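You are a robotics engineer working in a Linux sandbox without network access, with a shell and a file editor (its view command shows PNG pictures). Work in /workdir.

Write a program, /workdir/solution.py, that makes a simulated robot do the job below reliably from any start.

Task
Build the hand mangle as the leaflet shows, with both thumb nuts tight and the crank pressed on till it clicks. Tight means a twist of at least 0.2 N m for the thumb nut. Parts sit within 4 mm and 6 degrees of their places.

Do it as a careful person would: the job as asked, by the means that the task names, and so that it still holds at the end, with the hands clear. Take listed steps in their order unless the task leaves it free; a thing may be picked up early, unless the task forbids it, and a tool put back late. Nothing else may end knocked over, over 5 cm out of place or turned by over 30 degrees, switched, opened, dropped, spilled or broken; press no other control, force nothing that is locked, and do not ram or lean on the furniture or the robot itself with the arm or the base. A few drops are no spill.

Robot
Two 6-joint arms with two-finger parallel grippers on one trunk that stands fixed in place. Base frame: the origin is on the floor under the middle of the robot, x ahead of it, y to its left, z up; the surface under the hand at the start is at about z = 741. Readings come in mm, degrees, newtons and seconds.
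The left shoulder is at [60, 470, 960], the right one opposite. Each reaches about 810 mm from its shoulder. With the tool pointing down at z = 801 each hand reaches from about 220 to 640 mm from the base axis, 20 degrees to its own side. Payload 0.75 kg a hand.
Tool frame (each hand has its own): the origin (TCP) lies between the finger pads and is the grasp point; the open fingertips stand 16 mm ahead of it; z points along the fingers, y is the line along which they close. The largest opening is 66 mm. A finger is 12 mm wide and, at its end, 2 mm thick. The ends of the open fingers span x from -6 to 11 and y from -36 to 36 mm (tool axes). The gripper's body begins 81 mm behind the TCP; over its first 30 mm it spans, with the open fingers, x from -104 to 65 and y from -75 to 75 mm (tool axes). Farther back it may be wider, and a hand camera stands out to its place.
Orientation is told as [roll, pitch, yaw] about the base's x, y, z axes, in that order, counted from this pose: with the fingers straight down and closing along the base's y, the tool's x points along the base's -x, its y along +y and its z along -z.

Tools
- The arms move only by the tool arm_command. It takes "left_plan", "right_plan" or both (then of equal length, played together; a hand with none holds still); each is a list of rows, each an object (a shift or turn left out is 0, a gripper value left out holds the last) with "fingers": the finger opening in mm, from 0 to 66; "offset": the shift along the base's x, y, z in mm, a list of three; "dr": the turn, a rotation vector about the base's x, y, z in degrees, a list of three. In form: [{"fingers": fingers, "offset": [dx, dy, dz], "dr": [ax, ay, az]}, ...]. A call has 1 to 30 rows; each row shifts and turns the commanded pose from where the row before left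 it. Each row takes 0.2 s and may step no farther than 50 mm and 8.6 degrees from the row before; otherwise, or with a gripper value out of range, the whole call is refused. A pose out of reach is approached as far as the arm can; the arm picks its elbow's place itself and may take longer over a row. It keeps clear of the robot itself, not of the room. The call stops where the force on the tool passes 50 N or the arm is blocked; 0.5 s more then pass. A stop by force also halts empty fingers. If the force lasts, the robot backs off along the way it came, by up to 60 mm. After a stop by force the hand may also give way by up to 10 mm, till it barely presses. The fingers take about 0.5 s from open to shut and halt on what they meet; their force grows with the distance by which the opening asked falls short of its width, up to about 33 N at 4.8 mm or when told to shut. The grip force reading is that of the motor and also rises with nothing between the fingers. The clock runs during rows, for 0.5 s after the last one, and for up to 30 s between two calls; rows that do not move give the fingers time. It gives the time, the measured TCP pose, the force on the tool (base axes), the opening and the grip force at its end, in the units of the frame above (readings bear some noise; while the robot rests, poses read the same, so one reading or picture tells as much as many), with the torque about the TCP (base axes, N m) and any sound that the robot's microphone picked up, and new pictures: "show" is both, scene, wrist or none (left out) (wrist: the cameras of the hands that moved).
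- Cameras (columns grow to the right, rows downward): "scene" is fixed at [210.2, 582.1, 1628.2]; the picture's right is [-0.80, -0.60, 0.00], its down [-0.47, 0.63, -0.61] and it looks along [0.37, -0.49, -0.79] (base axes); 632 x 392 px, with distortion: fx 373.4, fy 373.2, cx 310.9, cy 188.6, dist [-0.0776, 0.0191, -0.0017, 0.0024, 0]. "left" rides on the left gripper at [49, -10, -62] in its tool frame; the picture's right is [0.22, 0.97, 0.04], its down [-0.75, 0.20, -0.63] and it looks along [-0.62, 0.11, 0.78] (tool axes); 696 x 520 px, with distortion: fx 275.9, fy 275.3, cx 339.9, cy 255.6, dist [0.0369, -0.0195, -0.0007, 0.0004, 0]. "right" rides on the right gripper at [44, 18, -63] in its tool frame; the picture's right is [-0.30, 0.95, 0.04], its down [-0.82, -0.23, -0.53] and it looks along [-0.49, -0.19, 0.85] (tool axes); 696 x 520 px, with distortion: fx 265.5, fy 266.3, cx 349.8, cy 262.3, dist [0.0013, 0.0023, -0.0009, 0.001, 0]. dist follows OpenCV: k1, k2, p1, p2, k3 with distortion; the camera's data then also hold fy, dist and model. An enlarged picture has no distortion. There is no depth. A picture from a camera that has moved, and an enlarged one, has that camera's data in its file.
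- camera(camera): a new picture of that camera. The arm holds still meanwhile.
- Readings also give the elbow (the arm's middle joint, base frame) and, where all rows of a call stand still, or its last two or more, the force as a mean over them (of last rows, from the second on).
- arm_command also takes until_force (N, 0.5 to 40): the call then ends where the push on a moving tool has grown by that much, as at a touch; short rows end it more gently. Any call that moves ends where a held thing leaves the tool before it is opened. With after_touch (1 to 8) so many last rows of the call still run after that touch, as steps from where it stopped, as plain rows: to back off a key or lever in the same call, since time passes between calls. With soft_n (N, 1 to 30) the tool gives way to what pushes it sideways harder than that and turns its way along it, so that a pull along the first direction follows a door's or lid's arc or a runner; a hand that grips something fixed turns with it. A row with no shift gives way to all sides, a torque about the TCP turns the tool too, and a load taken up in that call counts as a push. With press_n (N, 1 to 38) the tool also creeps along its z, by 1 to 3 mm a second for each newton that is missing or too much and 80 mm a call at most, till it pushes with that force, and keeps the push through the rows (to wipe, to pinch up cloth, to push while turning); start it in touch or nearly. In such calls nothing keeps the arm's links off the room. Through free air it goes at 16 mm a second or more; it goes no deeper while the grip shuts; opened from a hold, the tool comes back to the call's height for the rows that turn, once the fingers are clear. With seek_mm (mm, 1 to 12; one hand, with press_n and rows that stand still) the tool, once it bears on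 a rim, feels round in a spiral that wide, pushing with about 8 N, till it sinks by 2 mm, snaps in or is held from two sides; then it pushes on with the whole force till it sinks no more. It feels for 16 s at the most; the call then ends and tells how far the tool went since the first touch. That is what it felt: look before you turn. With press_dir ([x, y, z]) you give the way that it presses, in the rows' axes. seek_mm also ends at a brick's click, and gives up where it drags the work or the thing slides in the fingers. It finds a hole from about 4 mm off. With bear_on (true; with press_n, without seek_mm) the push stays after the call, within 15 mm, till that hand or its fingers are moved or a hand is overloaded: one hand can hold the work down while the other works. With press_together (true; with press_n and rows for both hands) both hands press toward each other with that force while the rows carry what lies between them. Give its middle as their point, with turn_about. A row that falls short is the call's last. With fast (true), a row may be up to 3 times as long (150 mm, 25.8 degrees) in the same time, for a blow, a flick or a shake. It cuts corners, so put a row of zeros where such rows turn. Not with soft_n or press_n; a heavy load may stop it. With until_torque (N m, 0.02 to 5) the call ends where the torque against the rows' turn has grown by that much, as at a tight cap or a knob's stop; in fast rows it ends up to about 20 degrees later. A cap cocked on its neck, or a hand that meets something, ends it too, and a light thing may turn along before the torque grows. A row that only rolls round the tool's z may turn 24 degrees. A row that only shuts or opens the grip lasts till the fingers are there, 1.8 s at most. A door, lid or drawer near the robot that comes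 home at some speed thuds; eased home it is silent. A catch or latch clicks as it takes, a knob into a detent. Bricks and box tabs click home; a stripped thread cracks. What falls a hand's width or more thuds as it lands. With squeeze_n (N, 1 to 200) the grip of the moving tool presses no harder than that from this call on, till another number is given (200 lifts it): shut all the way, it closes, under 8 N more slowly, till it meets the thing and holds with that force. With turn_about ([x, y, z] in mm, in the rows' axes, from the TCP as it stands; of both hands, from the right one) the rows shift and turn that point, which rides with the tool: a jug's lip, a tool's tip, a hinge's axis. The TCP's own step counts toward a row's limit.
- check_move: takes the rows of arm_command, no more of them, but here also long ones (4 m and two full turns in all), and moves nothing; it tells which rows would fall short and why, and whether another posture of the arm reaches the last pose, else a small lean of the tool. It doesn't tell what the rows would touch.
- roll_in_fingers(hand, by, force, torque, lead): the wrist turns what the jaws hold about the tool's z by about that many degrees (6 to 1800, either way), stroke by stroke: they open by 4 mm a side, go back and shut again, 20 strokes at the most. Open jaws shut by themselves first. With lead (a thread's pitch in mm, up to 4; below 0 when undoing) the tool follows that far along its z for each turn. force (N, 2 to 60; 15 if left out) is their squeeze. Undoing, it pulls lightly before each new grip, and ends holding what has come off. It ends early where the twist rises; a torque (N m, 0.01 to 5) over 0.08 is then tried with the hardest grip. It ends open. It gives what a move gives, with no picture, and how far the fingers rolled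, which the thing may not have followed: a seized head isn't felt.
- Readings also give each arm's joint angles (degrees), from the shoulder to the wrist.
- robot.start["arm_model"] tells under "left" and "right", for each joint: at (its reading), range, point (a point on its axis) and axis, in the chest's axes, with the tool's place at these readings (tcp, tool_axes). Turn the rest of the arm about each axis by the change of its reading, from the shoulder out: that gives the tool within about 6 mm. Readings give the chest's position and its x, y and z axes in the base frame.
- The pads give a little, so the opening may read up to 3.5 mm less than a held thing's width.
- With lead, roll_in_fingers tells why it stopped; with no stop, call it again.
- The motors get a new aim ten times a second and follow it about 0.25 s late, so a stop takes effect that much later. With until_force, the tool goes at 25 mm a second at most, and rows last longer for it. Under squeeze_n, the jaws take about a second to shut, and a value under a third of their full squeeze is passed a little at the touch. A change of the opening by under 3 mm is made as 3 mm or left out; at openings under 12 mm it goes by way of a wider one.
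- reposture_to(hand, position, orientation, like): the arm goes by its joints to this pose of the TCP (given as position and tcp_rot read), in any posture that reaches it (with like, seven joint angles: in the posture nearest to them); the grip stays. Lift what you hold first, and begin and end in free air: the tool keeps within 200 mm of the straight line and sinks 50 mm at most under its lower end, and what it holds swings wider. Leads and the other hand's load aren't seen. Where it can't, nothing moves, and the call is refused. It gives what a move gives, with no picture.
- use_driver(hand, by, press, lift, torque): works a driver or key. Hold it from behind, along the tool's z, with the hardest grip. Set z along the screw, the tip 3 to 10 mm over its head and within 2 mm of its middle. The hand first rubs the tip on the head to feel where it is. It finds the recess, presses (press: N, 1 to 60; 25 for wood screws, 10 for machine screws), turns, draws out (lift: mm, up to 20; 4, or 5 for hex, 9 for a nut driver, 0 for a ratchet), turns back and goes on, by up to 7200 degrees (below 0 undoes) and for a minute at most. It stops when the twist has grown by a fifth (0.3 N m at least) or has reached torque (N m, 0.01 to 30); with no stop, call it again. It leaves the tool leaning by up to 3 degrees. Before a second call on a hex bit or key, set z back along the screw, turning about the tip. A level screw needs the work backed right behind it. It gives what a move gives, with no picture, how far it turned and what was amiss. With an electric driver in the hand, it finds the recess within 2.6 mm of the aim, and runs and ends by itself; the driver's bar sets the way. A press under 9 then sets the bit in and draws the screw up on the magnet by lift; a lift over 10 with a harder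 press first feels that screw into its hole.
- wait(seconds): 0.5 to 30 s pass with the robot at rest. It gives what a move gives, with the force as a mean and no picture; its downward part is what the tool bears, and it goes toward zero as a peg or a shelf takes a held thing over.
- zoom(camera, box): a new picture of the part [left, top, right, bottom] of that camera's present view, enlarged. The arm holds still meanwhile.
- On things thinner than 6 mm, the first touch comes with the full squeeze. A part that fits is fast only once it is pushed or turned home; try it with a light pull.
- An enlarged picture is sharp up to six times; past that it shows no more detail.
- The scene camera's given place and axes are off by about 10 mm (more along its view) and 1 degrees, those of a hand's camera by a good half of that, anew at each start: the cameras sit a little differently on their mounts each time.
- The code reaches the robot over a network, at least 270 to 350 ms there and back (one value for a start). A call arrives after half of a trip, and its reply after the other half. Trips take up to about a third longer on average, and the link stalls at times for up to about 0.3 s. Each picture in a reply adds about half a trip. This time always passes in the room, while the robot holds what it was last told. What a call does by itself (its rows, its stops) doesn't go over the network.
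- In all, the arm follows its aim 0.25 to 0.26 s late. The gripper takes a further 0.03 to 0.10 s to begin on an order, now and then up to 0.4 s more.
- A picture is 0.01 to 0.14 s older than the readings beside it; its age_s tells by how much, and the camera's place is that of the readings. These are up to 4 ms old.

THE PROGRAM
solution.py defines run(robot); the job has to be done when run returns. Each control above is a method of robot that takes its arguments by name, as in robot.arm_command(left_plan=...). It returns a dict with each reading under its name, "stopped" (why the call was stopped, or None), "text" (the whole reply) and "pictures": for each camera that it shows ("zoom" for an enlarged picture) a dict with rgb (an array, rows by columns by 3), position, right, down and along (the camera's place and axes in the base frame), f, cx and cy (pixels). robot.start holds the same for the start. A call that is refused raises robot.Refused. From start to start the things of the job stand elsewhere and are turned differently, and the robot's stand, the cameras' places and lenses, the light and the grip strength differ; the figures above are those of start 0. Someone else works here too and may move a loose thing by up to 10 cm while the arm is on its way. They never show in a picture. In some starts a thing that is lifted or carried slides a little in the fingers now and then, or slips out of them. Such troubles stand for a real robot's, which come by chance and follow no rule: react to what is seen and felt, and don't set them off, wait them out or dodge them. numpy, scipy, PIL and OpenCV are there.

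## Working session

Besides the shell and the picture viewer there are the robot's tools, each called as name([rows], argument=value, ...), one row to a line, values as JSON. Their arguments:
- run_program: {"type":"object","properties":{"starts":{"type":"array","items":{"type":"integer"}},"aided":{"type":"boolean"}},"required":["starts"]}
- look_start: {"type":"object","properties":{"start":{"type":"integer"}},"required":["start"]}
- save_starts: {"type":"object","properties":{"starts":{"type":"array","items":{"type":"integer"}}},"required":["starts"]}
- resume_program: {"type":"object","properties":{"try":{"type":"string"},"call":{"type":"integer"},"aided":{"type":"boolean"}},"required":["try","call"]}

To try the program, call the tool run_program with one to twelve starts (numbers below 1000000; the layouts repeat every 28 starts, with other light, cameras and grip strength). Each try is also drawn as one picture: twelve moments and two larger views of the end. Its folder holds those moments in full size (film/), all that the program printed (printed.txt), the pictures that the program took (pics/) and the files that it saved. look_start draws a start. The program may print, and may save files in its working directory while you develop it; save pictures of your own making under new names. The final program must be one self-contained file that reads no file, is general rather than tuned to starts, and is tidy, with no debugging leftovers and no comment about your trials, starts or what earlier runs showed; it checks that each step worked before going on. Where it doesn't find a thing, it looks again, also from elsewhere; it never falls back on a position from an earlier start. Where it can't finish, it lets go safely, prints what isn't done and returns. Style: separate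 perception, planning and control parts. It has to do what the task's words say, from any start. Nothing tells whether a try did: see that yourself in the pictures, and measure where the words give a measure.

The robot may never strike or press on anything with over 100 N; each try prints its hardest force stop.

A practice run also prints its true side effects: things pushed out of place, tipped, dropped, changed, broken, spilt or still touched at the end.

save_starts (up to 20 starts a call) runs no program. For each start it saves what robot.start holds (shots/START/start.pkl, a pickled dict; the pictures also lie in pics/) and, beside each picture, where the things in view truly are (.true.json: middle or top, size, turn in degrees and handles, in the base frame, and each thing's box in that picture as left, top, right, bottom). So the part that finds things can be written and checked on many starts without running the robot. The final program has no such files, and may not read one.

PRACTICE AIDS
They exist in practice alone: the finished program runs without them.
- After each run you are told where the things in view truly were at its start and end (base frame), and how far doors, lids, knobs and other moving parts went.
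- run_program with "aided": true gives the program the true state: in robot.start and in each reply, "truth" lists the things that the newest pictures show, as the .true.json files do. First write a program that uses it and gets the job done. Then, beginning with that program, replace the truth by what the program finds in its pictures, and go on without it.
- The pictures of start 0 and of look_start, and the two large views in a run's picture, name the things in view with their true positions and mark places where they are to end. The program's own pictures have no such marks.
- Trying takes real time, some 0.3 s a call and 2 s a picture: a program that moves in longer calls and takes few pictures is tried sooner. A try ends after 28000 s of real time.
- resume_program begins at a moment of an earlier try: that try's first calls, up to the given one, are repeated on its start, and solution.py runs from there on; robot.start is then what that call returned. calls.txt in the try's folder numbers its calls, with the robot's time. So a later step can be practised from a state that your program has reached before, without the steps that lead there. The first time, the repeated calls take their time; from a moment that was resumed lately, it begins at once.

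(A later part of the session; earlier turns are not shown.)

```bash
cd /workdir; cat src/h1_skills.py
```

```text
# =============================================================================
# Control: taking and putting parts
# =============================================================================

PRESS = 4.0
BRACE = 24.0
SNAP = 36.0


def close_in(arm, thing, carry, tolerance):
    """Brings the open fingers round a thing, looking at it on the way; returns False if it lies otherwise than planned for."""
    hand, planned = arm.hand, carry.tool(thing.pose)
    arm.scene.unsettle(thing, 0.15)
    for back in (30, 0):
        arm.look(thing)
        change = twist_between(planned, carry.tool(thing.pose), planned[:3, 3])
        if max(norm(change[:3]) / 8, norm(change[3:]) / (6 * DEG)) > tolerance:
            return False
        if back:
            arm.glide(carry.tool(thing.pose) @ shift(z=-back))
    tool = carry.tool(thing.pose)
    on_floor = Room(arm.scene).clearance(hand, tool[None], hand.bulk())[1][0] < 1.5
    arm.push(shift(z=-2.0 * on_floor) @ tool)
    if norm((hand.tool.pose - tool)[:3, 3]) > 5 + 2 * on_floor:
        raise Trouble(f'the fingers are held up on their way round the {thing.kind.name}')
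    return True


def reach_for(arm, thing, carry, tolerance=1.0):
    """Goes to a thing and closes in on it; where that doesn't work out, the hand draws back again."""
    standoff, there = carry.tool(thing.pose) @ shift(z=-STANDOFF), False
    arm.fingers(carry.source.opening(carry.pinch))
    arm.travel(standoff)
    try:
        there = close_in(arm, thing, carry, tolerance)
    finally:
        if not there:
            arm.push(standoff, pace=15)
    return there


def grip(arm, thing, carry):
    """Shuts the fingers, and makes sure that they stop at the thing's width; tilted fingers may stop earlier."""
    arm.fingers(0)
    width = arm.hand.opening
    if not max(carry.pinch.width - 5, 1) < width < carry.pinch.width + 2 + 20 * abs(carry.source.skew[1]):
        let_go(arm, carry.source.opening(carry.pinch))
        thing.missed = True
        raise Lost(f'the fingers close to {width:.0f} mm on the {thing.kind.name}')


def let_go(arm, opening, retreat=STANDOFF - 15):
    arm.fingers(opening)
    arm.servo.carry(0)
    arm.glide(arm.aim @ shift(z=-20), arm.aim @ shift(z=-retreat), pace=12)


def draw_up(arm, height):
    """Lifts a part off its guide in short steps, steering back onto the line so that it doesn't jam; returns whether it comes.

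    A post in a holder is first turned square to that, and is given up before it takes the board along.
    A part that has been tried before may come more slowly.
    """
    thing, start, board = arm.hand.held, arm.hand.tool.pose, arm.scene.the(RIGHT_BOARD)
    foot, patience, trim, rise = thing.pose[:3, 3], min(1 + len(thing.failed_grips), 3), np.zeros(2), 0.0
    in_holder = thing.kind is POST and any(solid.distance(foot + 10 * Z) < 0 for solid in board.solids)
    if in_holder:
        start = turn(Z, wrap(yaw_of(board.pose) - yaw_of(thing.pose), np.pi / 2), foot) @ start
        arm.push(start)
    for _ in range(int(height / 5) * patience):
        aim = min(rise + 12, height + 4)
        arm.push(shift(*trim, aim) @ start)
        *aside, rise = thing.pose[:3, 3] - foot
        trim = np.clip(trim - 0.7 * np.array(aside), -7, 7)
        if rise > height - 7:
            return True
        if in_holder and rise < 20 and aim - rise > 3.5 + 2.5 * patience:
            break
    arm.push(start)
    return False


def pick(arm, thing, carry):
    """Takes a part up; a roller that lies too far out for the shoulder is first drawn nearer."""
    if not reach_for(arm, thing, carry):
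        return
    grip(arm, thing, carry)
    arm.scene.grasp(arm.hand, thing, carry.grip, carry.pinch)
    overload = arm.hand.linkage.burden(arm.reading, thing.kind.mass) - 0.92
    if overload > 0.015:
        axle, tool = thing.pose[:3, :3] @ thing.kind.axle * (1, 1, 0), arm.hand.tool.pose
        inward = axle * np.sign(axle @ (arm.hand.linkage.shoulder - tool[:3, 3]))
        arm.push(shift(z=6) @ tool, shift(*6 * Z + 600 * overload * inward) @ tool)
    arm.servo.carry(thing.kind.mass)
    if thing.lift < 20:
        arm.glide(shift(z=thing.lift + HEADROOM) @ arm.hand.tool.pose, pace=9)
    elif not draw_up(arm, thing.lift + HEADROOM):
        arm.scene.release(arm.hand, carry.source.pose)
        raise Trouble(f'the {thing.kind.name} sticks')
    arm.look(thing)
    thing.lift = 15


def hand_over(giver, taker, thing, give, take):
    """Passes a held part from hand to hand in the air."""
    giver.travel(give.goal @ inverse(thing.local))
    giver.look(thing)
    take = replace(take, grip=inverse(give.goal) @ take.source.pose @ take.grip, source=replace(take.source, pose=give.goal))
    if reach_for(taker, thing, take, 2.5):
        grip(taker, thing, take)
        giver.hand.held = None
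        taker.scene.grasp(taker.hand, thing, take.grip, take.pinch)
        taker.servo.carry(thing.kind.mass)
        let_go(giver, give.stop.opening(give.pinch))
        taker.look(thing)


class Track:
    """The line along which a held part goes to its goal, as the newest estimate has it."""

    def __init__(self, scene, thing, carry):
        self.scene, self.thing, self.seat = scene, thing, carry.stop.seat
        self.anchor = scene.the(BASE) if self.seat else scene.top
        self.goal = inverse(self.anchor.pose) @ carry.goal
        self.length = norm(carry.stop.way)
        self.spare = (self.seat.spare if self.seat else 2.7) + carry.pinch.blur
        self.up = unit(carry.stop.way @ self.anchor.pose[:3, :3])
        entry = thing.kind.shape.placed(shift(*carry.stop.way) @ carry.goal)
        self.mates, self.guides = np.zeros((0, 3)), []
        for other in scene.things:
            if self.seat and other.kind is (self.seat.guide or BASE) and not other.loose:
                near = np.min([solid.distance(other.skin) for solid in entry], 0) < 12
                self.mates = np.r_[self.mates, other.skin[near]]
                if other.seat and near.any():
                    self.guides.append((other, other.kind.shape.skin[near].mean(0)))
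        self.grip, self.least_margin = inverse(thing.local), min(self.margin(), 0) - 2

    def part(self, height):
        """The part's pose at a height over its goal; at the entry it follows the guides, which stand a little loose."""
        offsets = [apply(guide.local, point) - apply(guide.kind.alike(guide.seat.place, guide.local), point) for guide, point in self.guides]
        offset = np.mean(offsets or [np.zeros(3)], 0) * np.clip(height / self.length, 0, 1)
        return self.anchor.pose @ shift(*offset + (height - offset @ self.up) * self.up) @ self.goal

    def tool(self, height):
        return self.part(height) @ inverse(self.thing.local)

    @property
    def onward(self):
        return -self.anchor.pose[:3, :3] @ self.up

    def height(self):
        return (apply(inverse(self.anchor.pose), self.thing.middle) - apply(self.goal, self.thing.kind.shape.middle)) @ self.up

    def margin(self):
        """How far the hand keeps from things along the line, and the arm from its limits."""
        hand, tools = self.thing.holder, np.array([self.tool(height) for height in np.linspace(0, self.length + HEADROOM, 4)])
        gaps = Room(self.scene, self.thing).clearance(hand, tools, hand.gripper.balls(hand.opening))
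        return min(np.min(gaps), 10 * Linkage.slack(hand.posture(tools)).min() - 2)

    def watch(self, arm, *others):
        """Looks at the part, and makes sure that it can still be brought home as it sits in the fingers."""
        arm.look(self.thing, *others)
        slip = self.thing.local @ self.grip
        if max(norm(slip[:3, 3]), norm(rotation_vector(slip)) / DEG) > 12 and not self.arrived() and self.margin() < self.least_margin:
            raise Trouble(f'the {self.thing.kind.name} has moved in the fingers')

    def arrived(self, grace=0.0):
        if not self.seat:
            return self.height() < self.spare + grace
        gaps = apply(self.part(0) - self.thing.pose, self.thing.kind.shape.vertices) @ self.onward
        return self.thing.fast or (max(self.height(), gaps.max() - 1.5) < self.spare + grace and norm(self.offset()) < 6)

    def rest(self):
        """The pose in which the part comes to rest when it is let go at the end of the line."""
        if not self.seat:
            return self.part(0)
        place, kind = self.anchor.pose @ self.seat.place, self.thing.kind
        if kind is CRANK:
            return pose(place[:3, 3], self.part(0)[:3, :3])
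        return self.thing.pose if kind is NUT else kind.alike(place, self.thing.pose)

    def offset(self):
        """The shift that would bring the part's middle onto the line."""
        return apply(self.part(self.height()), self.thing.kind.shape.middle) - self.thing.middle

    def miss(self):
        """How far the part is beside the line, at its farthest point."""
        return norm(apply(self.thing.pose - self.part(self.height()), self.thing.kind.shape.vertices), axis=1).max()


def bring_over(arm, track):
    """Brings a held part over its entry, with a look at the base and one at the entry on the way."""
    scene, thing, height = arm.scene, track.thing, track.length + HEADROOM
    site = [scene.the(BASE)] if track.seat else []
    if track.seat:
        scene.sway()
        arm.travel(track.tool(height), short_by=120)
        track.watch(arm, *site)
        if thing.kind not in ROLLERS:
            arm.travel(plan_vantage(scene, arm.shot, track.tool(height), track.mates))
            track.watch(arm, *site)
    arm.travel(track.tool(height))
    track.watch(arm, *site)


def line_up(arm, track, height):
    """Brings a held part onto its line at some height."""
    for _ in range(3):
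        arm.run_up(track.tool(height), track.onward)
        track.watch(arm)
        if track.miss() < 0.9 + track.thing.kind.shape.radius / 100:
            break


def descend(arm, track):
    """Lowers a held part in short steps till it is held up."""
    top = track.height()
    while True:
        before = track.height()
        aim = max(before - min(11 + 0.4 * (top - before), 20), -PRESS) if track.seat else -PRESS
        arm.push(track.tool(aim))
        if aim == -PRESS or before - track.height() < 0.55 * (before - aim):
            return


def rub(arm, track):
    """Slides a part that is held up round wider and wider circles, pressing lightly; returns whether it sinks.

    A level push makes the soft arm drift aside, which is made up for.
    """
    kind, height, (u, v) = track.thing.kind, track.height(), across(track.onward)
    centre = 0.5 * track.offset() * (kind is CRANK)
    circle = [np.cos(angle) * u + np.sin(angle) * v for angle in np.linspace(0, 2 * np.pi, 13)] + [0 * u]
    for radius in (2.5, 4.5, 6.5, 8.5)[:4 if kind in (BAR, CRANK) else 2]:
        arm.push(*(shift(*centre + radius * point) @ track.tool(height - PRESS) for point in circle), pace=9)
        track.watch(arm)
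        if track.arrived() or track.height() < height - 2:
            return True
    return False


def lower(arm, track):
    """Lowers a held part into its seat; where it is held up, rubs it about, or else lifts it and lines it up anew."""
    height = track.length
    for _ in range(3):
        line_up(arm, track, height + 4)
        for _ in range(4):
            descend(arm, track)
            track.watch(arm)
            if track.arrived():
                return
            if not rub(arm, track):
                break
        height = min(track.height() + 3, track.length)


def bed_in(arm, track):
    """Lays a roller on its bearings and lets it sink into their grooves; if a collar rides up, slides it toward the low end."""
    descend(arm, track)
    arm.servo.carry(0)
    for overshoot in (0, 8, 12, 16, 6, 10, 14, 8):
        axle = track.thing.pose[:3, 0]
        slope = axle @ track.onward
        way = axle * np.sign(slope) if abs(slope) > 0.9 * DEG else unit(track.offset())
        arm.push(shift(*overshoot * way) @ track.tool(-PRESS), pace=3)
        arm.relax()
        arm.fingers(arm.hand.pinch.width + 5 + overshoot / 4)
        arm.fingers(0)
        arm.scene.unsettle(track.thing, 0.5)
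        arm.look(track.thing)
        if track.arrived():
            break


@contextmanager
def held_down(arm):
    """Has a hand bear on the base meanwhile, down and against the push on the crank, so that it doesn't slide."""
    base, hold = arm.scene.the(BASE), plan_brace(arm.scene, arm.hand)
    arm.fingers(0)
    arm.travel(base.pose @ hold @ shift(z=-STANDOFF))
    arm.look(base)
    tool = base.pose @ hold
    try:
        arm.push(tool @ shift(z=-20), tool)
        arm.press(tool, apply(tool, (PAD_MIDDLE, 0, FINGERTIP)), unit(0.3 * base.pose[:3, 0] - Z), BRACE)
        arm.scene.unsettle(base, 0.2)
        yield
    finally:
        arm.relax()
        let_go(arm, 13)
        arm.scene.unsettle(base, 0.3)
        arm.look(base)


def press_on(arm, track):
    """Slips the crank onto its axle and pushes till it clicks; then draws the roller back to the middle of its end play."""
    crank, arm.clicked = track.thing, False
    with held_down(arm.other):
        arm.look(crank, arm.scene.the(BASE))
        lower(arm, track)
        if track.arrived(2):
            arm.press(track.tool(-PRESS), crank.pose[:3, 3], track.onward, SNAP)
        arm.relax()
        if not arm.clicked:
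            raise Trouble("the crank doesn't click on")
        crank.fast, pushed = True, track.height()
        for lead in range(3, 24, 2):
            if track.height() < pushed + 2.5:
                arm.push(track.tool(pushed + lead))
        arm.relax()


def leave(arm, track, opening):
    """Lets go of a held part at the end of its line, and draws back out of the way in which a crank may swing."""
    arm.scene.release(arm.hand, track.rest(), track.seat)
    arm.relax()
    let_go(arm, *((opening + 6, 110) if track.thing.fast else (opening,)))


def check_seat(arm, thing):
    """Looks at a part that has been put in its seat, from elsewhere too if in doubt; one that doesn't sit right counts as loose."""
    seen = not arm.scene.observe(arm.snap(), thing)
    for view in plan_views(arm.scene, arm.hand, thing, 170, 2 * (not seen or thing.misfit > 1)):
        arm.travel(view)
        arm.scene.unsettle(thing, 0.3)
        seen |= not arm.scene.observe(arm.snap(), thing)
    thing.missed = not seen
    if thing.missed:
        raise Lost(f"the {thing.kind.name} doesn't show in its place")
    if thing.misfit > 1.3:
        thing.seat = None
        raise Trouble(f"the {thing.kind.name} doesn't sit in its place")


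def put(arm, thing, carry):
    """Brings a held part to its seat or to a place on the table; if it doesn't go in, it is drawn out again."""
    track = Track(arm.scene, thing, carry)
    bring_over(arm, track)
    try:
        ({LONG_ROLLER: bed_in, SHORT_ROLLER: bed_in, CRANK: press_on}.get(thing.kind, lower) if track.seat else descend)(arm, track)
        if not track.arrived(0.8):
            raise (Trouble if track.seat else Lost)(f"the {thing.kind.name} doesn't go into its place")
    except Trouble:
        if not arm.hand.emptied and not thing.fast:
            way = track.offset() - (track.length + HEADROOM - track.height()) * track.onward
            arm.push(shift(*way) @ arm.hand.tool.pose, pace=10)
            raise
    leave(arm, track, carry.stop.opening(carry.pinch))
    if track.seat and not thing.fast:
        check_seat(arm, thing)
    else:
        arm.look(thing)


def lay_aside(arm):
    """Puts the held part down on the table by feel alone."""
    carry = plan_aside(arm.scene, arm.hand.held)
    track = Track(arm.scene, arm.hand.held, carry)
    arm.travel(track.tool(track.length + HEADROOM))
    descend(arm, track)
    leave(arm, track, carry.stop.opening(carry.pinch))


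def drag(arm, thing, hold, way):
    """Slides a part over the table by pressing on its top with the shut fingertips."""
    arm.fingers(0)
    arm.travel(thing.pose @ hold @ shift(z=-STANDOFF))
    arm.look(thing)
    tool = thing.pose @ hold
    arm.glide(shift(z=15) @ tool)
    arm.push(shift(z=-7) @ tool, shift(*way - 7 * Z) @ tool)
    thing.local = inverse(thing.parent.pose) @ shift(*(arm.hand.tool.pose - tool)[:2, 3]) @ thing.pose
    arm.scene.unsettle(thing, 1)
    arm.glide(shift(*way + 40 * Z) @ tool)
    arm.fingers(WIDEST)
    arm.look(thing)


def slide_base(arms, base, carries):
    """Slides the base over the table with one hand or both."""
    scene, goal = arms[0].scene, carries[0].goal
    for arm, carry in zip(arms, carries):
        if not reach_for(arm, base, carry):
            raise Trouble('the base has been moved')
        grip(arm, base, carry)
    holds = [inverse(base.pose) @ arm.hand.tool.pose for arm in arms]
    aim = base.pose
    for _ in range(5):
        lag = twist_between(base.pose, goal, base.pose[:3, 3])
        if norm(lag[:3]) < 5 and abs(lag[5]) < 3 * DEG:
            break
        aim = moved(aim, lag, aim[:3, 3])
        if norm((aim - goal)[:3, 3]) > 50:
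            break
        push_together(arms, [aim @ hold for hold in holds])
        was, now = (base.pose @ holds)[:, :3, 3], np.array([arm.hand.tool.pose[:3, 3] for arm in arms])
        change = np.r_[(now - was).mean(0)[:2], 0, 0, 0, np.cross(unit(was[-1] - was[0]), unit(now[-1] - now[0]))[2]]
        base.local = inverse(scene.top.pose) @ moved(base.pose, change, was.mean(0))
    scene.unsettle(base, 0.5 if len(arms) > 1 else 1.5)
    push_together(arms, [arm.hand.tool.pose for arm in arms])
    for arm, carry in zip(arms, carries):
        let_go(arm, carry.stop.opening(carry.pinch))
        arm.look(base)


def push_together(arms, tools):
    """Moves both hands to their poses in one call."""
    count = min(int(max(norm((tool - arm.aim)[:3, 3]) for arm, tool in zip(arms, tools)) / 7) + 2, Arm.ROWS)
    plans = {arm.hand.name + '_plan': arm.servo.rows(arm.line([blend(arm.aim, tool, (step + 1) / count) for step in range(count)], 45))
             for arm, tool in zip(arms, tools)}
    arms[0].command(plans)
```

```bash
cd /workdir; cat src/i_job.py; cat src/e3_scene.py
```

```text
# =============================================================================
# The job
# =============================================================================

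VIEWS = {'right': [(290, -490, 1070, -140, 5, 130), (450, -560, 1100, -180, 0, 90), (350, -100, 1070, -30, 35, 170),
                   (390, -140, 1060, -10, 30, -20), (440, 0, 1040, 100, 40, 150), (560, -170, 1100, 60, 30, 140),
                   (520, -230, 1040, 110, 50, -160), (400, -270, 1050, 60, 50, -170), (340, -340, 1080, -80, 10, -170)],
         'left': [(500, 480, 1060, 110, 5, -150), (500, 140, 1040, 30, 40, 140), (380, 120, 1030, 60, 25, 170),
                  (350, 0, 1030, -30, 40, 0), (390, 130, 1050, -100, 45, -120), (480, 190, 1080, -90, 50, 170),
                  (290, 430, 1100, -80, 50, -110)]}


class Job:
    def __init__(self, robot):
        self.scene, self.steps, self.arms = Scene(robot.start), leaflet_steps(), {}
        for hand in self.scene.hands.values():
            self.arms[hand] = Arm(robot, self.scene, hand, self.arms.values())
        self.lost = True

    def arm_for(self, hand):
        """This hand's arm, with the other one out of its way."""
        for arm in self.arms.values():
            if arm.hand is not hand:
                arm.park()
        return self.arms[hand]

    def tour(self, hand):
        """Pictures of the whole table from a hand's camera."""
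        arm, pictures = self.arm_for(hand), []
        arm.park()
        arm.fingers(WIDEST)
        for view in VIEWS[hand.name]:
            arm.travel(leaning(*view))
            pictures.append(arm.robot.camera(camera=hand.name)['pictures'][hand.name])
        arm.park()
        return pictures

    def close_ups(self, things):
        """Pictures of some things from nearby and from several sides."""
        for hand, arm in self.arms.items():
            for thing in () if hand.held else things:
                for view in plan_views(self.scene, hand, thing, 160 + 0.8 * thing.kind.shape.radius, 3):
                    self.arm_for(hand).travel(view)
                    yield arm.snap()

    def survey(self):
        """Finds the base, the parts and the table; later on, finds again what has moved, and takes a closer look at that."""
        scene, first, shots = self.scene, len(self.scene.things) < 2, []
        for hand in reversed(self.arms):
            if not hand.held:
                pictures = self.tour(hand)
                if first:
                    hand.align_camera(pictures)
                shots += [Shot(hand, data) for data in pictures]
        if first:
            scene.explore(shots)
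        doubtful = [] if first else scene.recheck(shots)
        shots += self.close_ups(doubtful + [scene.the(board) for board in BOARDS if scene.missing()])
        scene.find_anew(shots, [thing for thing in doubtful if thing.loose or not scene.stays(shots, thing)])
        for thing in scene.things:
            thing.missed = False
        self.lost = False

    def carry(self, thing, *demands):
        """Takes a part and puts it down again, as the first carry of its plan says; returns False if there is no plan."""
        for _ in range(7):
            carries = plan_carries(self.scene, thing, *demands)
            if not carries:
                break
            arm = self.arm_for(carries[0].hand)
            try:
                if not thing.holder:
                    pick(arm, thing, carries[0])
                elif carries[0].stop.giver:
                    hand_over(arm, self.arms[carries[1].hand], thing, *carries[:2])
                else:
                    put(arm, thing, carries[0])
                    return True
            except Trouble:
                thing.failed_grips.append(carries[0].grip)
                raise
        if carries or thing.holder:
            raise Trouble(f'no hand gets a useful hold of the {thing.kind.name}')
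        return False

    def pairs(self):
        """The empty seats in their order, each with the part that is to go there, or None."""
        pairs = []
        for step in self.steps:
            seats = [seat for seat in step if not self.scene.part_in(seat)]
            parts = [thing for thing in self.scene.things if thing.kind is step[0].kind and thing.loose]
            pairs += zip(seats, sorted(parts, key=lambda thing: (not thing.holder, -thing.middle[1])) + [None, None])
        return pairs

    def lay_out(self, site, blocking=(), lanes=()):
        """Moves the blocking parts out of some lanes, and those that the mangle would wall in if it were built on this site."""
        scene, pairs = self.scene, [pair for pair in self.pairs() if pair[1]]
        for seat, thing in pairs:
            before = itertools.takewhile(lambda other: other is not seat, itertools.chain(*self.steps))
            built = BASE.shape.placed(site) + [solid for other in before for solid in other.kind.shape.placed(site @ other.place)]
            bare = Room(scene, *(other for other in scene.things if other.kind not in FIXTURES), extra=built)
            later = Access(scene, thing, bare).cost
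            if thing in blocking or (later > 4 and later > Access(scene, thing, Room(scene, thing)).cost + 3):
                self.carry(thing, seat_stops(site, seat), [*built, *lanes], bare)

    def make_room(self):
        """Slides the base into good reach, by stages as long as only one hand gets at it."""
        base = self.scene.the(BASE)
        for _ in range(3):
            site, blocking = plan_base_shift(self.scene)
            if np.allclose(site, base.pose, atol=5):
                return
            self.lay_out(site, blocking, [base_lane(base.pose, site)])
            carries = plan_base_grips(self.scene, site)
            self.arm_for(carries[0].hand)
            slide_base([self.arms[carry.hand] for carry in carries], base, carries)
            if len(carries) > 1:
                return

    def clear_way(self, thing):
        """Moves the parts that keep the hands from a thing."""
        scene = self.scene
        access = Access(scene, thing, Room(scene, *scene.lying()))
        blocking = [other for other in scene.lying() if other is not thing and access.barred_by(other.solids)]
        if not blocking:
            raise Lost(f'no hand can bring the {thing.kind.name} to its place')
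        self.lay_out(scene.the(BASE).pose, blocking, [Solid(np.r_[access.balls[:, :3], corners(thing.middle - 50, thing.middle + 50)])])

    def draw_near(self, thing):
        """Drags a part into better reach if it could at best be taken far askew."""
        if Access(self.scene, thing, Room(self.scene, *self.scene.lying())).cost > 13:
            hand, hold, way = plan_drag(self.scene, thing)
            if hand:
                drag(self.arm_for(hand), thing, hold, way)

    def fill(self, seat):
        """Brings a part into a seat unless there is one, and returns it."""
        for number in range(7):
            if self.scene.part_in(seat):
                return self.scene.part_in(seat)
            thing = dict(self.pairs())[seat]
            if thing is None:
                raise Lost(f"the {seat.kind.name} isn't to be seen")
            if not (number or thing.holder):
                self.draw_near(thing)
            if not self.carry(thing, seat_stops(self.scene.the(BASE).pose, seat)):
                self.clear_way(thing)
        raise Trouble(f"the {seat.kind.name} doesn't get nearer to its place")

    def tighten(self, seat):
        nut = self.fill(seat)
        hand, stroke = plan_stroke(self.scene, nut)
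        screw_down(self.arm_for(hand), nut, stroke)

    def hang(self, seat):
        crank = self.fill(seat)
        for near_enough in (3.5, 3.5, 3.5, 5, 10, 10, 10):
            if abs(swing_of(crank)) < near_enough * DEG:
                return
            carry, angle = plan_swing(self.scene, crank)
            swing(self.arm_for(carry.hand), crank, carry, angle)
        raise Trouble("the crank doesn't hang down")

    def free_hands(self, wholly):
        """Lets go of all but a carried part, and of that too if asked or if it isn't seen in the fingers."""
        for hand, arm in self.arms.items():
            if hand.emptied:
                self.scene.drop(hand)
            if arm.shut and not hand.held:
                let_go(arm, min(hand.opening + 14, WIDEST))
        for hand, arm in self.arms.items():
            if hand.held and (wholly or self.scene.observe(arm.snap(), hand.held)):
                self.lost = True
                lay_aside(self.arm_for(hand))

    def attempt(self, action, *arguments, tries=7):
        """Does something, and after a trouble puts things right and tries again; returns whether it has worked."""
        for number in range(tries):
            try:
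                self.free_hands(wholly=number % 2 == 0)
                if self.lost or any(thing.missed for thing in self.scene.things):
                    self.survey()
                action(*arguments)
                return True
            except (Trouble, np.linalg.LinAlgError) as trouble:
                print('Trouble:', trouble)
                self.lost |= isinstance(trouble, Lost) or number == 3
        return False

    def build(self):
        """Goes through the leaflet's steps, as far as they can be done."""
        self.attempt(self.make_room, tries=6)
        for step in self.steps:
            self.attempt(lambda: self.lay_out(self.scene.the(BASE).pose), tries=2)
            if not all(self.attempt(self.fill, seat) for seat in step):
                return
            for seat in step:
                if seat.kind in (NUT, CRANK):
                    self.attempt(self.tighten if seat.kind is NUT else self.hang, seat, tries=4)

    def stand_clear(self):
        for action in (lambda: self.free_hands(wholly=True), *(arm.park for arm in self.arms.values())):
            try:
                action()
            except Trouble as trouble:
                print('Trouble:', trouble)

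    def undone(self):
        for seat in itertools.chain(*self.steps):
            part = self.scene.part_in(seat)
            if not part or (part.kind not in (POST, CRANK) and part.misfit > 2):
                yield f"a {seat.kind.name} isn't in its place"
            elif part.kind is NUT and not part.fast:
                yield "a thumb nut isn't tight"


def run(robot):
    job = Job(robot)
    try:
        job.build()
    finally:
        job.stand_clear()
        undone = list(job.undone())
        print('Not done: ' + '; '.join(undone) if undone else 'The mangle is built.')
class Scene:
    """The hands, the table and the things on it."""

    FLOOR = errors(0.3, 0.1)
    LOW, HIGH = np.array([190, -720]), np.array([840, 640])

    def __init__(self, start):
        self.estimate = Estimate()
        self.hands = {name: Hand(name, start, self.estimate) for name in ('left', 'right')}
        self.top = self.estimate.add(Frame(None, shift(z=741)), errors((0, 0, 10), (0.1, 0.1, 0)))
        self.things = []

    @property
    def level(self):
        return self.top.pose[2, 3]

    def the(self, kind):
        return next(thing for thing in self.things if thing.kind is kind)

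    def other(self, hand):
        return next(other for other in self.hands.values() if other is not hand)

    def part_in(self, seat):
        return next((thing for thing in self.things if thing.seat is seat), None)

    def lying(self):
        return [thing for thing in self.things if thing.loose and not thing.holder]

    def missing(self):
        return list((Counter(STOCK) - Counter(thing.kind for thing in self.things)).elements())

    def add(self, kind, T, doubt):
        self.things.append(self.estimate.add(Thing(kind, self.top, T), doubt))
        return self.things[-1]

    def solids(self, *without):
        return [solid for thing in self.things if thing not in without for solid in thing.solids]

    def bodies(self, *without):
        """The solids that stand out from the table and the boards."""
        return [solid for thing in self.things if thing not in without for solid in thing.solids[thing.kind in FLOORS:]]

    def unsettle(self, thing, share):
        """Allows for a thing having moved by a share of its leeway."""
        self.estimate.loosen({thing: share}, thing.middle, thing.leeway())

    def sway(self):
        """Allows for the base having been nudged, and for the posts having swayed about their places with the parts on them."""
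        base = self.the(BASE)
        self.unsettle(base, 0.05)
        stack = {thing: apply(thing.local, thing.kind.shape.vertices) for thing in self.things if thing.seat}
        for side in (-1, 1):
            shares = {thing: (0.5 + side * points[:, 0].mean() / (2 * POST_X)) * points[:, 2].max() / POST_TOP for thing, points in stack.items()}
            self.estimate.loosen(shares, base.middle, freedom(base.middle, (1.5, 1.5, 0)))
        for thing in stack:
            self.unsettle(thing, 0.1)
            if thing.kind not in (NUT, CRANK):
                place = base.pose @ thing.kind.alike(thing.seat.place, thing.local)
                self.estimate.absorb(thing, base, Fit(place, thing.middle, np.diag(errors(6, 6) ** -2)), errors())

    def ground(self, thing):
        """Takes in that a loose thing rests on the table or on a board, where it lies nearly so and isn't on a peg."""
        kind, middle, points = thing.kind, thing.middle, apply(thing.pose, thing.kind.shape.vertices)
        shadow = points * (1, 1, 0) + (self.level + 1) * Z
        on_board = np.any([self.the(board).solids[0].distance(shadow) < 0 for board in BOARDS], 0).mean()
        rise = self.level + BOARD * on_board + apply(kind.rest(kind.downs[0]), kind.shape.middle)[2] - middle[2]
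        if 0 < on_board < 1 or thing.tilt > 10 * DEG or abs(rise) > 9 or kind is CRANK or (kind is WASHER and on_board):
            rise = max(self.level + BOARD * (on_board == 1) - points[:, 2].min() - 0.5, 0)
        if rise:
            self.estimate.absorb(thing, self.top, Fit(shift(z=rise) @ thing.pose, middle, np.diag(errors(2 * Z))), errors())

    def grasp(self, hand, thing, grip, pinch):
        """From now on the thing moves with the hand."""
        thing.origin = thing.origin if thing.holder else thing.pose
        self.estimate.hand_over(thing, hand.tool)
        hand.held, hand.grip, hand.pinch, hand.wedged, thing.holder, thing.seat = thing, grip, pinch, True, hand, None
        self.unsettle(thing, 0.3)
        self.square(hand)

    def square(self, hand):
        """Once the fingers have closed to its width, they have squared and centred the held thing."""
        thing = hand.held
        if hand.wedged and hand.opening < hand.pinch.width + 2:
            skew, touch = hand.skew, apply(thing.local @ hand.grip, (PAD_MIDDLE, 0, FINGERTIP - hand.pinch.depth))
            thing.local = shift(y=-touch[1]) @ turn(unit(np.cross((thing.local @ hand.grip)[:3, 1], Y)), skew, touch) @ thing.local
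            self.unsettle(thing, min(skew / (8 * DEG), 1.3))
< truncated lines 311-316 >
        hand.held, thing.holder, thing.seat = None, None, seat
        thing.local, thing.lift = inverse(thing.parent.pose) @ T, max(thing.lift, seat.way[2] if seat else 0)
        self.unsettle(thing, 0.4)

    def drop(self, hand):
        """Notes that the held thing has fallen out of a hand: back to where it was taken, or to somewhere on the table below."""
        thing = hand.held
        thing.missed = norm((thing.pose - thing.origin)[:2, 3]) > 12
        self.release(hand, shift(*thing.middle[:2], self.level) @ thing.kind.rest(thing.kind.downs[0]) if thing.missed else thing.origin)

    def refit(self, shot, thing, least=20, jumpy=False):
        """Corrects the estimate if a picture shows a thing, and returns the fit, or None if it is out of view.

        A jumpy thing is also looked for within its leeway.
        """
        kind, pivot, camera = thing.kind, thing.middle, shot.hand.camera
        giver = thing.holder.solids if thing.holder is self.other(shot.hand) else []
        with shot.moment():
            screens = self._in_the_way(self.bodies(thing) + giver, [shot], pivot, kind.shape.radius)
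            basis = 1.3 * self.estimate.freedom(thing, camera, pivot)
            fit = fit_pose([shot], kind.shape, thing.pose, pivot, basis, screens)
            if fit.count < least:
                return None
            if jumpy and fit.match < 0.8:
                wide = np.c_[basis, thing.leeway()]
                other = fit_pose([shot], kind.shape, thing.pose, pivot, np.linalg.cholesky(wide @ wide.T), screens, 4)
                if other.count > 0.7 * fit.count and other.match > max(fit.match + 0.08, kind.least_match + 0.04):
                    self.unsettle(thing, 1)
                    fit = other
            if kind.shown_by(fit):
                shot.fits[thing] = fit.placed(inverse(shot.camera))
                self.estimate.absorb(thing, camera, fit, self.FLOOR)
        return fit

    def reconsider(self, shots, thing):
        """Tries the other poses that a thing may have; returns True if one of them is taken for being clearly better."""
        shape, poses = thing.kind.shape, [thing.pose, *thing.guises()]
        if len(poses) == 1:
            return False
        screens = self._in_the_way(self.bodies(thing), shots, thing.middle, 2 * shape.radius)
        pivots = [apply(T, shape.middle) for T in poses]
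        fits = [fit_pose(shots, shape, T, pivot, freedom(pivot, 4, 4), screens) for T, pivot in zip(poses, pivots)]
        merits = self._merits(shots, thing.kind, fits, screens) * [fit.count / (fit.count + 20) for fit in fits]
        best = fits[merits.argmax()]
        if merits.max() < merits[0] + 0.1 or best.match < max(fits[0].match, thing.kind.least_match + 0.1):
            return False
        thing.local = inverse(thing.parent.pose) @ best.pose
        self.estimate.fade(thing, 0, errors(2, 3))
        return True

    def observe(self, shot, *wanted):
        """Takes in a picture from the work; returns those of the wanted things that are missed.

        The base is judged together with the parts on it.
        """
        hand, base = shot.hand, self.the(BASE)
        if hand.held:
            self.square(hand)
            self.unsettle(hand.held, 0.8 if hand.wedged else 0.1)
        near = [thing for thing in self.things if thing.kind not in FLAT and norm(thing.skin - hand.tool.pose[:3, 3], axis=1).min() < 110]
        evidence = 0.0
        for thing in dict.fromkeys([base, *wanted, *near]):
            if thing in wanted and thing in self.lying():
                self.reconsider([shot], thing)
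            fit = self.refit(shot, thing, 60 if thing is base else 20, thing in wanted)
            if fit and thing in wanted and not thing.kind.shown_by(fit) and self.reconsider([shot], thing):
                fit = self.refit(shot, thing)
            if not fit:
                continue
            if thing in wanted and thing is not base:
                thing.missed = not thing.kind.shown_by(fit)
                if thing in self.lying() and not thing.missed:
                    self.ground(thing)
            elif thing.loose:
                thing.missed |= fit.count > 150 and fit.match < 0.25
            else:
                evidence += fit.count * (fit.match - thing.kind.least_match)
        base.missed = evidence < -20
        return [thing for thing in wanted if thing.missed]

    def stays(self, shots, thing):
        """Whether most of the best pictures show a thing in its place."""
        self.unsettle(thing, 0.2)
        views = sorted(shots, key=lambda shot: -shot.sight(thing.kind.shape, thing.pose))[:4]
        if thing.seat:
            self.reconsider(views, thing)
        fits = [self.refit(shot, thing) for shot in views]
        return sum(1 if thing.kind.shown_by(fit) else -1 for fit in fits if fit) >= 0

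    def recheck(self, shots):
        """Finds the base and the loose things again; returns the parts that were not in their places."""
        base = self.the(BASE)
        if not self.stays(shots, base):
            field = EdgeField(shots, self.LOW, self.HIGH, self.level, 4)
            base.local = inverse(self.top.pose) @ field.scan(BASE.shape, np.eye(4), 2 * np.pi)[0][1]
            self.unsettle(base, 1)
            if not self.stays(shots, base):
                raise Lost("the base isn't to be seen")
        gone = [thing for thing in self.lying() if thing.missed or not self.stays(shots, thing)]
        return self.find_anew(shots, gone) + [thing for thing in self.things if thing.seat and thing.missed]

    def find_anew(self, shots, gone):
        """Searches the table for these things, and returns them as they are found; one that shows nowhere is kept where it was."""
        self.things = [thing for thing in self.things if thing not in gone]
        known = len(self.things)
        self.take_stock(shots, (0, 0, 2))
        for thing in gone:
            if thing.kind in self.missing():
                self.things.append(thing)
        return self.things[known:]

    def explore(self, shots):
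        """Finds everything for the first time."""
        self.things = []
        self.calibrate(shots)
        self.take_stock(shots, (0, 0, 1))
        if set(self.missing()) & set(BOARDS):
            self.things = []
            raise Lost("a board isn't to be seen")
        self.settle(shots)
        self.find_table(shots)

    def settle(self, shots):
        """Works the estimate out anew from the fits in pictures of a scene that stood still."""
        for _ in range(2):
            self.estimate.restart()
            for shot in shots:
                with shot.moment():
                    for thing, fit in shot.fits.items():
                        self.estimate.absorb(thing, shot.hand.camera, fit.placed(shot.camera), self.FLOOR)
                        shot.renew()
            for thing in self.lying():
                self.ground(thing)
        for shot in shots:
            shot.renew()

    def calibrate(self, shots):
        """Finds the base, and from its many views how far the arms' readings are off."""
        shape = BASE.shape
        ahead = upright(*(self.LOW + self.HIGH) / 2, self.level, np.pi / 2)
        for first in sorted(shots, key=lambda shot: -shot.sight(shape, ahead)):
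            T = EdgeField([first], self.LOW, self.HIGH, self.level, 5).scan(shape, np.eye(4), 2 * np.pi)[0][1]
            fit = fit_pose([first], shape, T, T[:3, 3], freedom(T[:3, 3], 12, 3))
            if fit.match > 0.62:
                break
        else:
            raise Trouble("the base isn't to be seen")
        base = self.add(BASE, upright(*fit.pose[:2, 3], self.level, yaw_of(fit.pose)), errors((40, 40, 0), (0, 0, 8)))
        for shot in sorted(shots, key=lambda shot: (shot is not first, -shot.sight(shape, base.pose))):
            self.refit(shot, base, 60)
        self.settle(shots)
        for hand in self.hands.values():
            own = [shot for shot in shots if shot.hand is hand and shot.fits]
            if len(own) < 4:
                raise Trouble(f'the {hand.name} camera shows the base too seldom')
            hand.paint = self._tint(own, apply(base.pose, shape.core))

    @staticmethod
    def _tint(shots, points, screens=()):
        tints = []
        for shot in shots:
            seen = shot.shows(points, screens)
            if seen.mean() > 0.4:
                tints.append(np.log(np.median(shot.sample(shot.rgb, shot.pixels(points[seen])), 0) + 8) - shot.hand.paint)
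        return np.median(tints, 0) if tints else np.full(3, np.nan)

    def _off_colour(self, shots, kind, T, screens):
        """What to take off a fit's match for a colour that isn't the kind's."""
        red, green, blue = self._tint(shots, apply(T, kind.shape.core), screens)
        if kind.colour is None or np.isnan(green):
            return 0.0
        return 0.02 * max(0.0, norm((np.r_[green, red - green, blue - green] - kind.colour) / (0.3, 0.12, 0.16)) ** 2 - 4)

    @staticmethod
    def _in_the_way(solids, shots, centre, radius):
        """The solids that may hide something of a ball from these pictures."""
        centres = np.reshape([solid.ball[0] for solid in solids], (-1, 3))
        radii = np.array([solid.ball[1] for solid in solids])
        near = np.zeros(len(solids), bool)
        for shot in shots:
            line = centre - shot.eye
            share = np.clip((centres - shot.eye) @ line / (line @ line), 0, 1)
            near |= norm(shot.eye + share[:, None] * line - centres, axis=1) < radii + radius
        return list(itertools.compress(solids, near))

    @staticmethod
    def _merits(shots, kind, fits, screens):
        """The matches of rival fits; among the best ones, the kind's mark adds or takes off."""
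        merits = np.array([fit.match for fit in fits])
        for number in np.flatnonzero(merits > merits.max() - 0.15) if kind.mark else ():
            T, pivot = fits[number].pose, fits[number].pivot
            mark = refine_pose(shots, kind.mark, T, T, pivot, freedom(pivot, 0.2, 20 / kind.shape.radius), screens + kind.shape.placed(T), (3,))
            merits[number] += (mark.match - 0.3) * mark.count / (mark.count + 10)
        return merits

    def _try_out(self, shots, kind, T, others, least, aslant):
        """The fit of a kind of thing near a pose, turned round as it fits best, and its merit; aslant, colour and height are less sure."""
        shape, pivot = kind.shape, apply(T, kind.shape.middle)
        shots = sorted(shots, key=lambda shot: -shot.sight(shape, T))[:5]
        screens = self._in_the_way(others, shots, pivot, shape.radius)
        off_colour = (0.3 if aslant else 1) * self._off_colour(shots, kind, T, screens)
        if off_colour > 0.85 - least or any(solid.distance(apply(T, shape.core)).min() < -2 for solid in screens):
            return None, 0.0
        basis = freedom(pivot, (4, 4, 0), (0, 0, 2)) if kind in FLAT else freedom(pivot, (2, 2, 3 if aslant else 1.2), min(6, 200 / shape.radius))
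        fits = [fit_pose(shots, shape, T, pivot, basis, screens, 1)]
        if fits[0].match - off_colour < least - 0.12:
            return None, 0.0
        fits += [fit_pose(shots, shape, fits[0].pose @ likeness, pivot, basis / 2, screens, 0) for likeness in kind.likenesses]
        merits = self._merits(shots, kind, fits, screens) - off_colour - [0.2 * ((fit.pose @ inverse(T))[2, 2] < 0.5) for fit in fits]
        best = fits[merits.argmax()]
        unmarked = kind is LONG_ROLLER and merits.max() < best.match - off_colour + 0.08
        return (None, 0.0) if unmarked or best.match - off_colour < least else (best, merits.max())

    def search(self, field, kind, effort):
        """The best fit of a kind of thing where no known thing is, or None.

        With an effort of 1 it tries more places and all the ways in which the thing can lie, and is content with less.
        With 2 it also tries how the thing may have fallen onto or against others.
        """
        boards = [thing for thing in self.things if thing.kind in BOARDS]
        shape, others = kind.shape, self.bodies(*(boards if kind in (POST, WASHER) else ()))
        if kind in BOARDS:
            others = [board.solids[0] for board in boards]
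        heights = (0,) if kind in FLAT else (0, BOARD, PEG) if kind is WASHER else (0, BOARD, PLATE) if effort > 1 else (0, BOARD)
        least = 0.15 if kind in FIXTURES else kind.least_match - 0.03 if effort or shape.radius > 60 else 0.62
        best, most = None, 0.0
        for number, down in enumerate([kind.downs[:1], kind.downs, [*kind.downs, *kind.slants()]][effort]):
            aslant = number >= len(kind.downs)
            if aslant and best and most > 1.25:
                break
            tries, taken = 16 if effort and not number else 4, [] if aslant else self._standing_out(others, effort)
            for score, T in field.scan(shape, kind.rest(down), kind.span(down), heights, tries, taken):
                score -= 0.1 * bool(number) + 0.05 * aslant
                if score + 0.8 + 0.4 * bool(kind.mark) > most:
                    fit, merit = self._try_out(field.pictures, kind, T, others, least + 0.03 * aslant, aslant)
                    if fit and score + merit > most:
                        best, most = fit, score + merit
        return best

    def _standing_out(self, solids, effort):
        """The solids on which no thing is looked for."""
        return [solid for solid in solids if effort < 2 or solid.box[1][2] > self.level + PLATE + 4]

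    def take_stock(self, shots, efforts):
        """Adds what the pictures show of the missing things; the short roller is the one that isn't the long one."""
        for effort in efforts:
            if not self.missing():
                break
            fine = EdgeField(shots, self.LOW, self.HIGH, self.level, known=self._standing_out(self.bodies(), effort))
            coarse = fine.regridded((100, -800), (1000, 800), 4)
            for kind in self.missing():
                if kind is SHORT_ROLLER and LONG_ROLLER in self.missing():
                    continue
                fit = self.search(coarse if kind.shape.radius > 120 else fine, kind, effort)
                if fit:
                    fixed = kind in FIXTURES
                    doubt = errors((8, 8, 0), (0, 0, 2)) if fixed else errors(2, min(4, 100 / kind.shape.radius))
                    thing = self.add(kind, fit.pose, doubt)
                    for shot in sorted(shots, key=lambda shot: -shot.sight(kind.shape, fit.pose))[:0 if fixed else 5]:
                        self.refit(shot, thing)

    def find_table(self, shots):
        field = EdgeField(shots, (100, -850), (1000, 850), self.level, 5, self.solids())
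        near = np.mean([self.the(kind).middle for kind in BOARDS], 0) + 130 * X
        T = field.scan(TABLE.shape, shift(y=-350), 2 * np.pi, near=(near, 110))[0][1]
        self.add(TABLE, T, errors())
```

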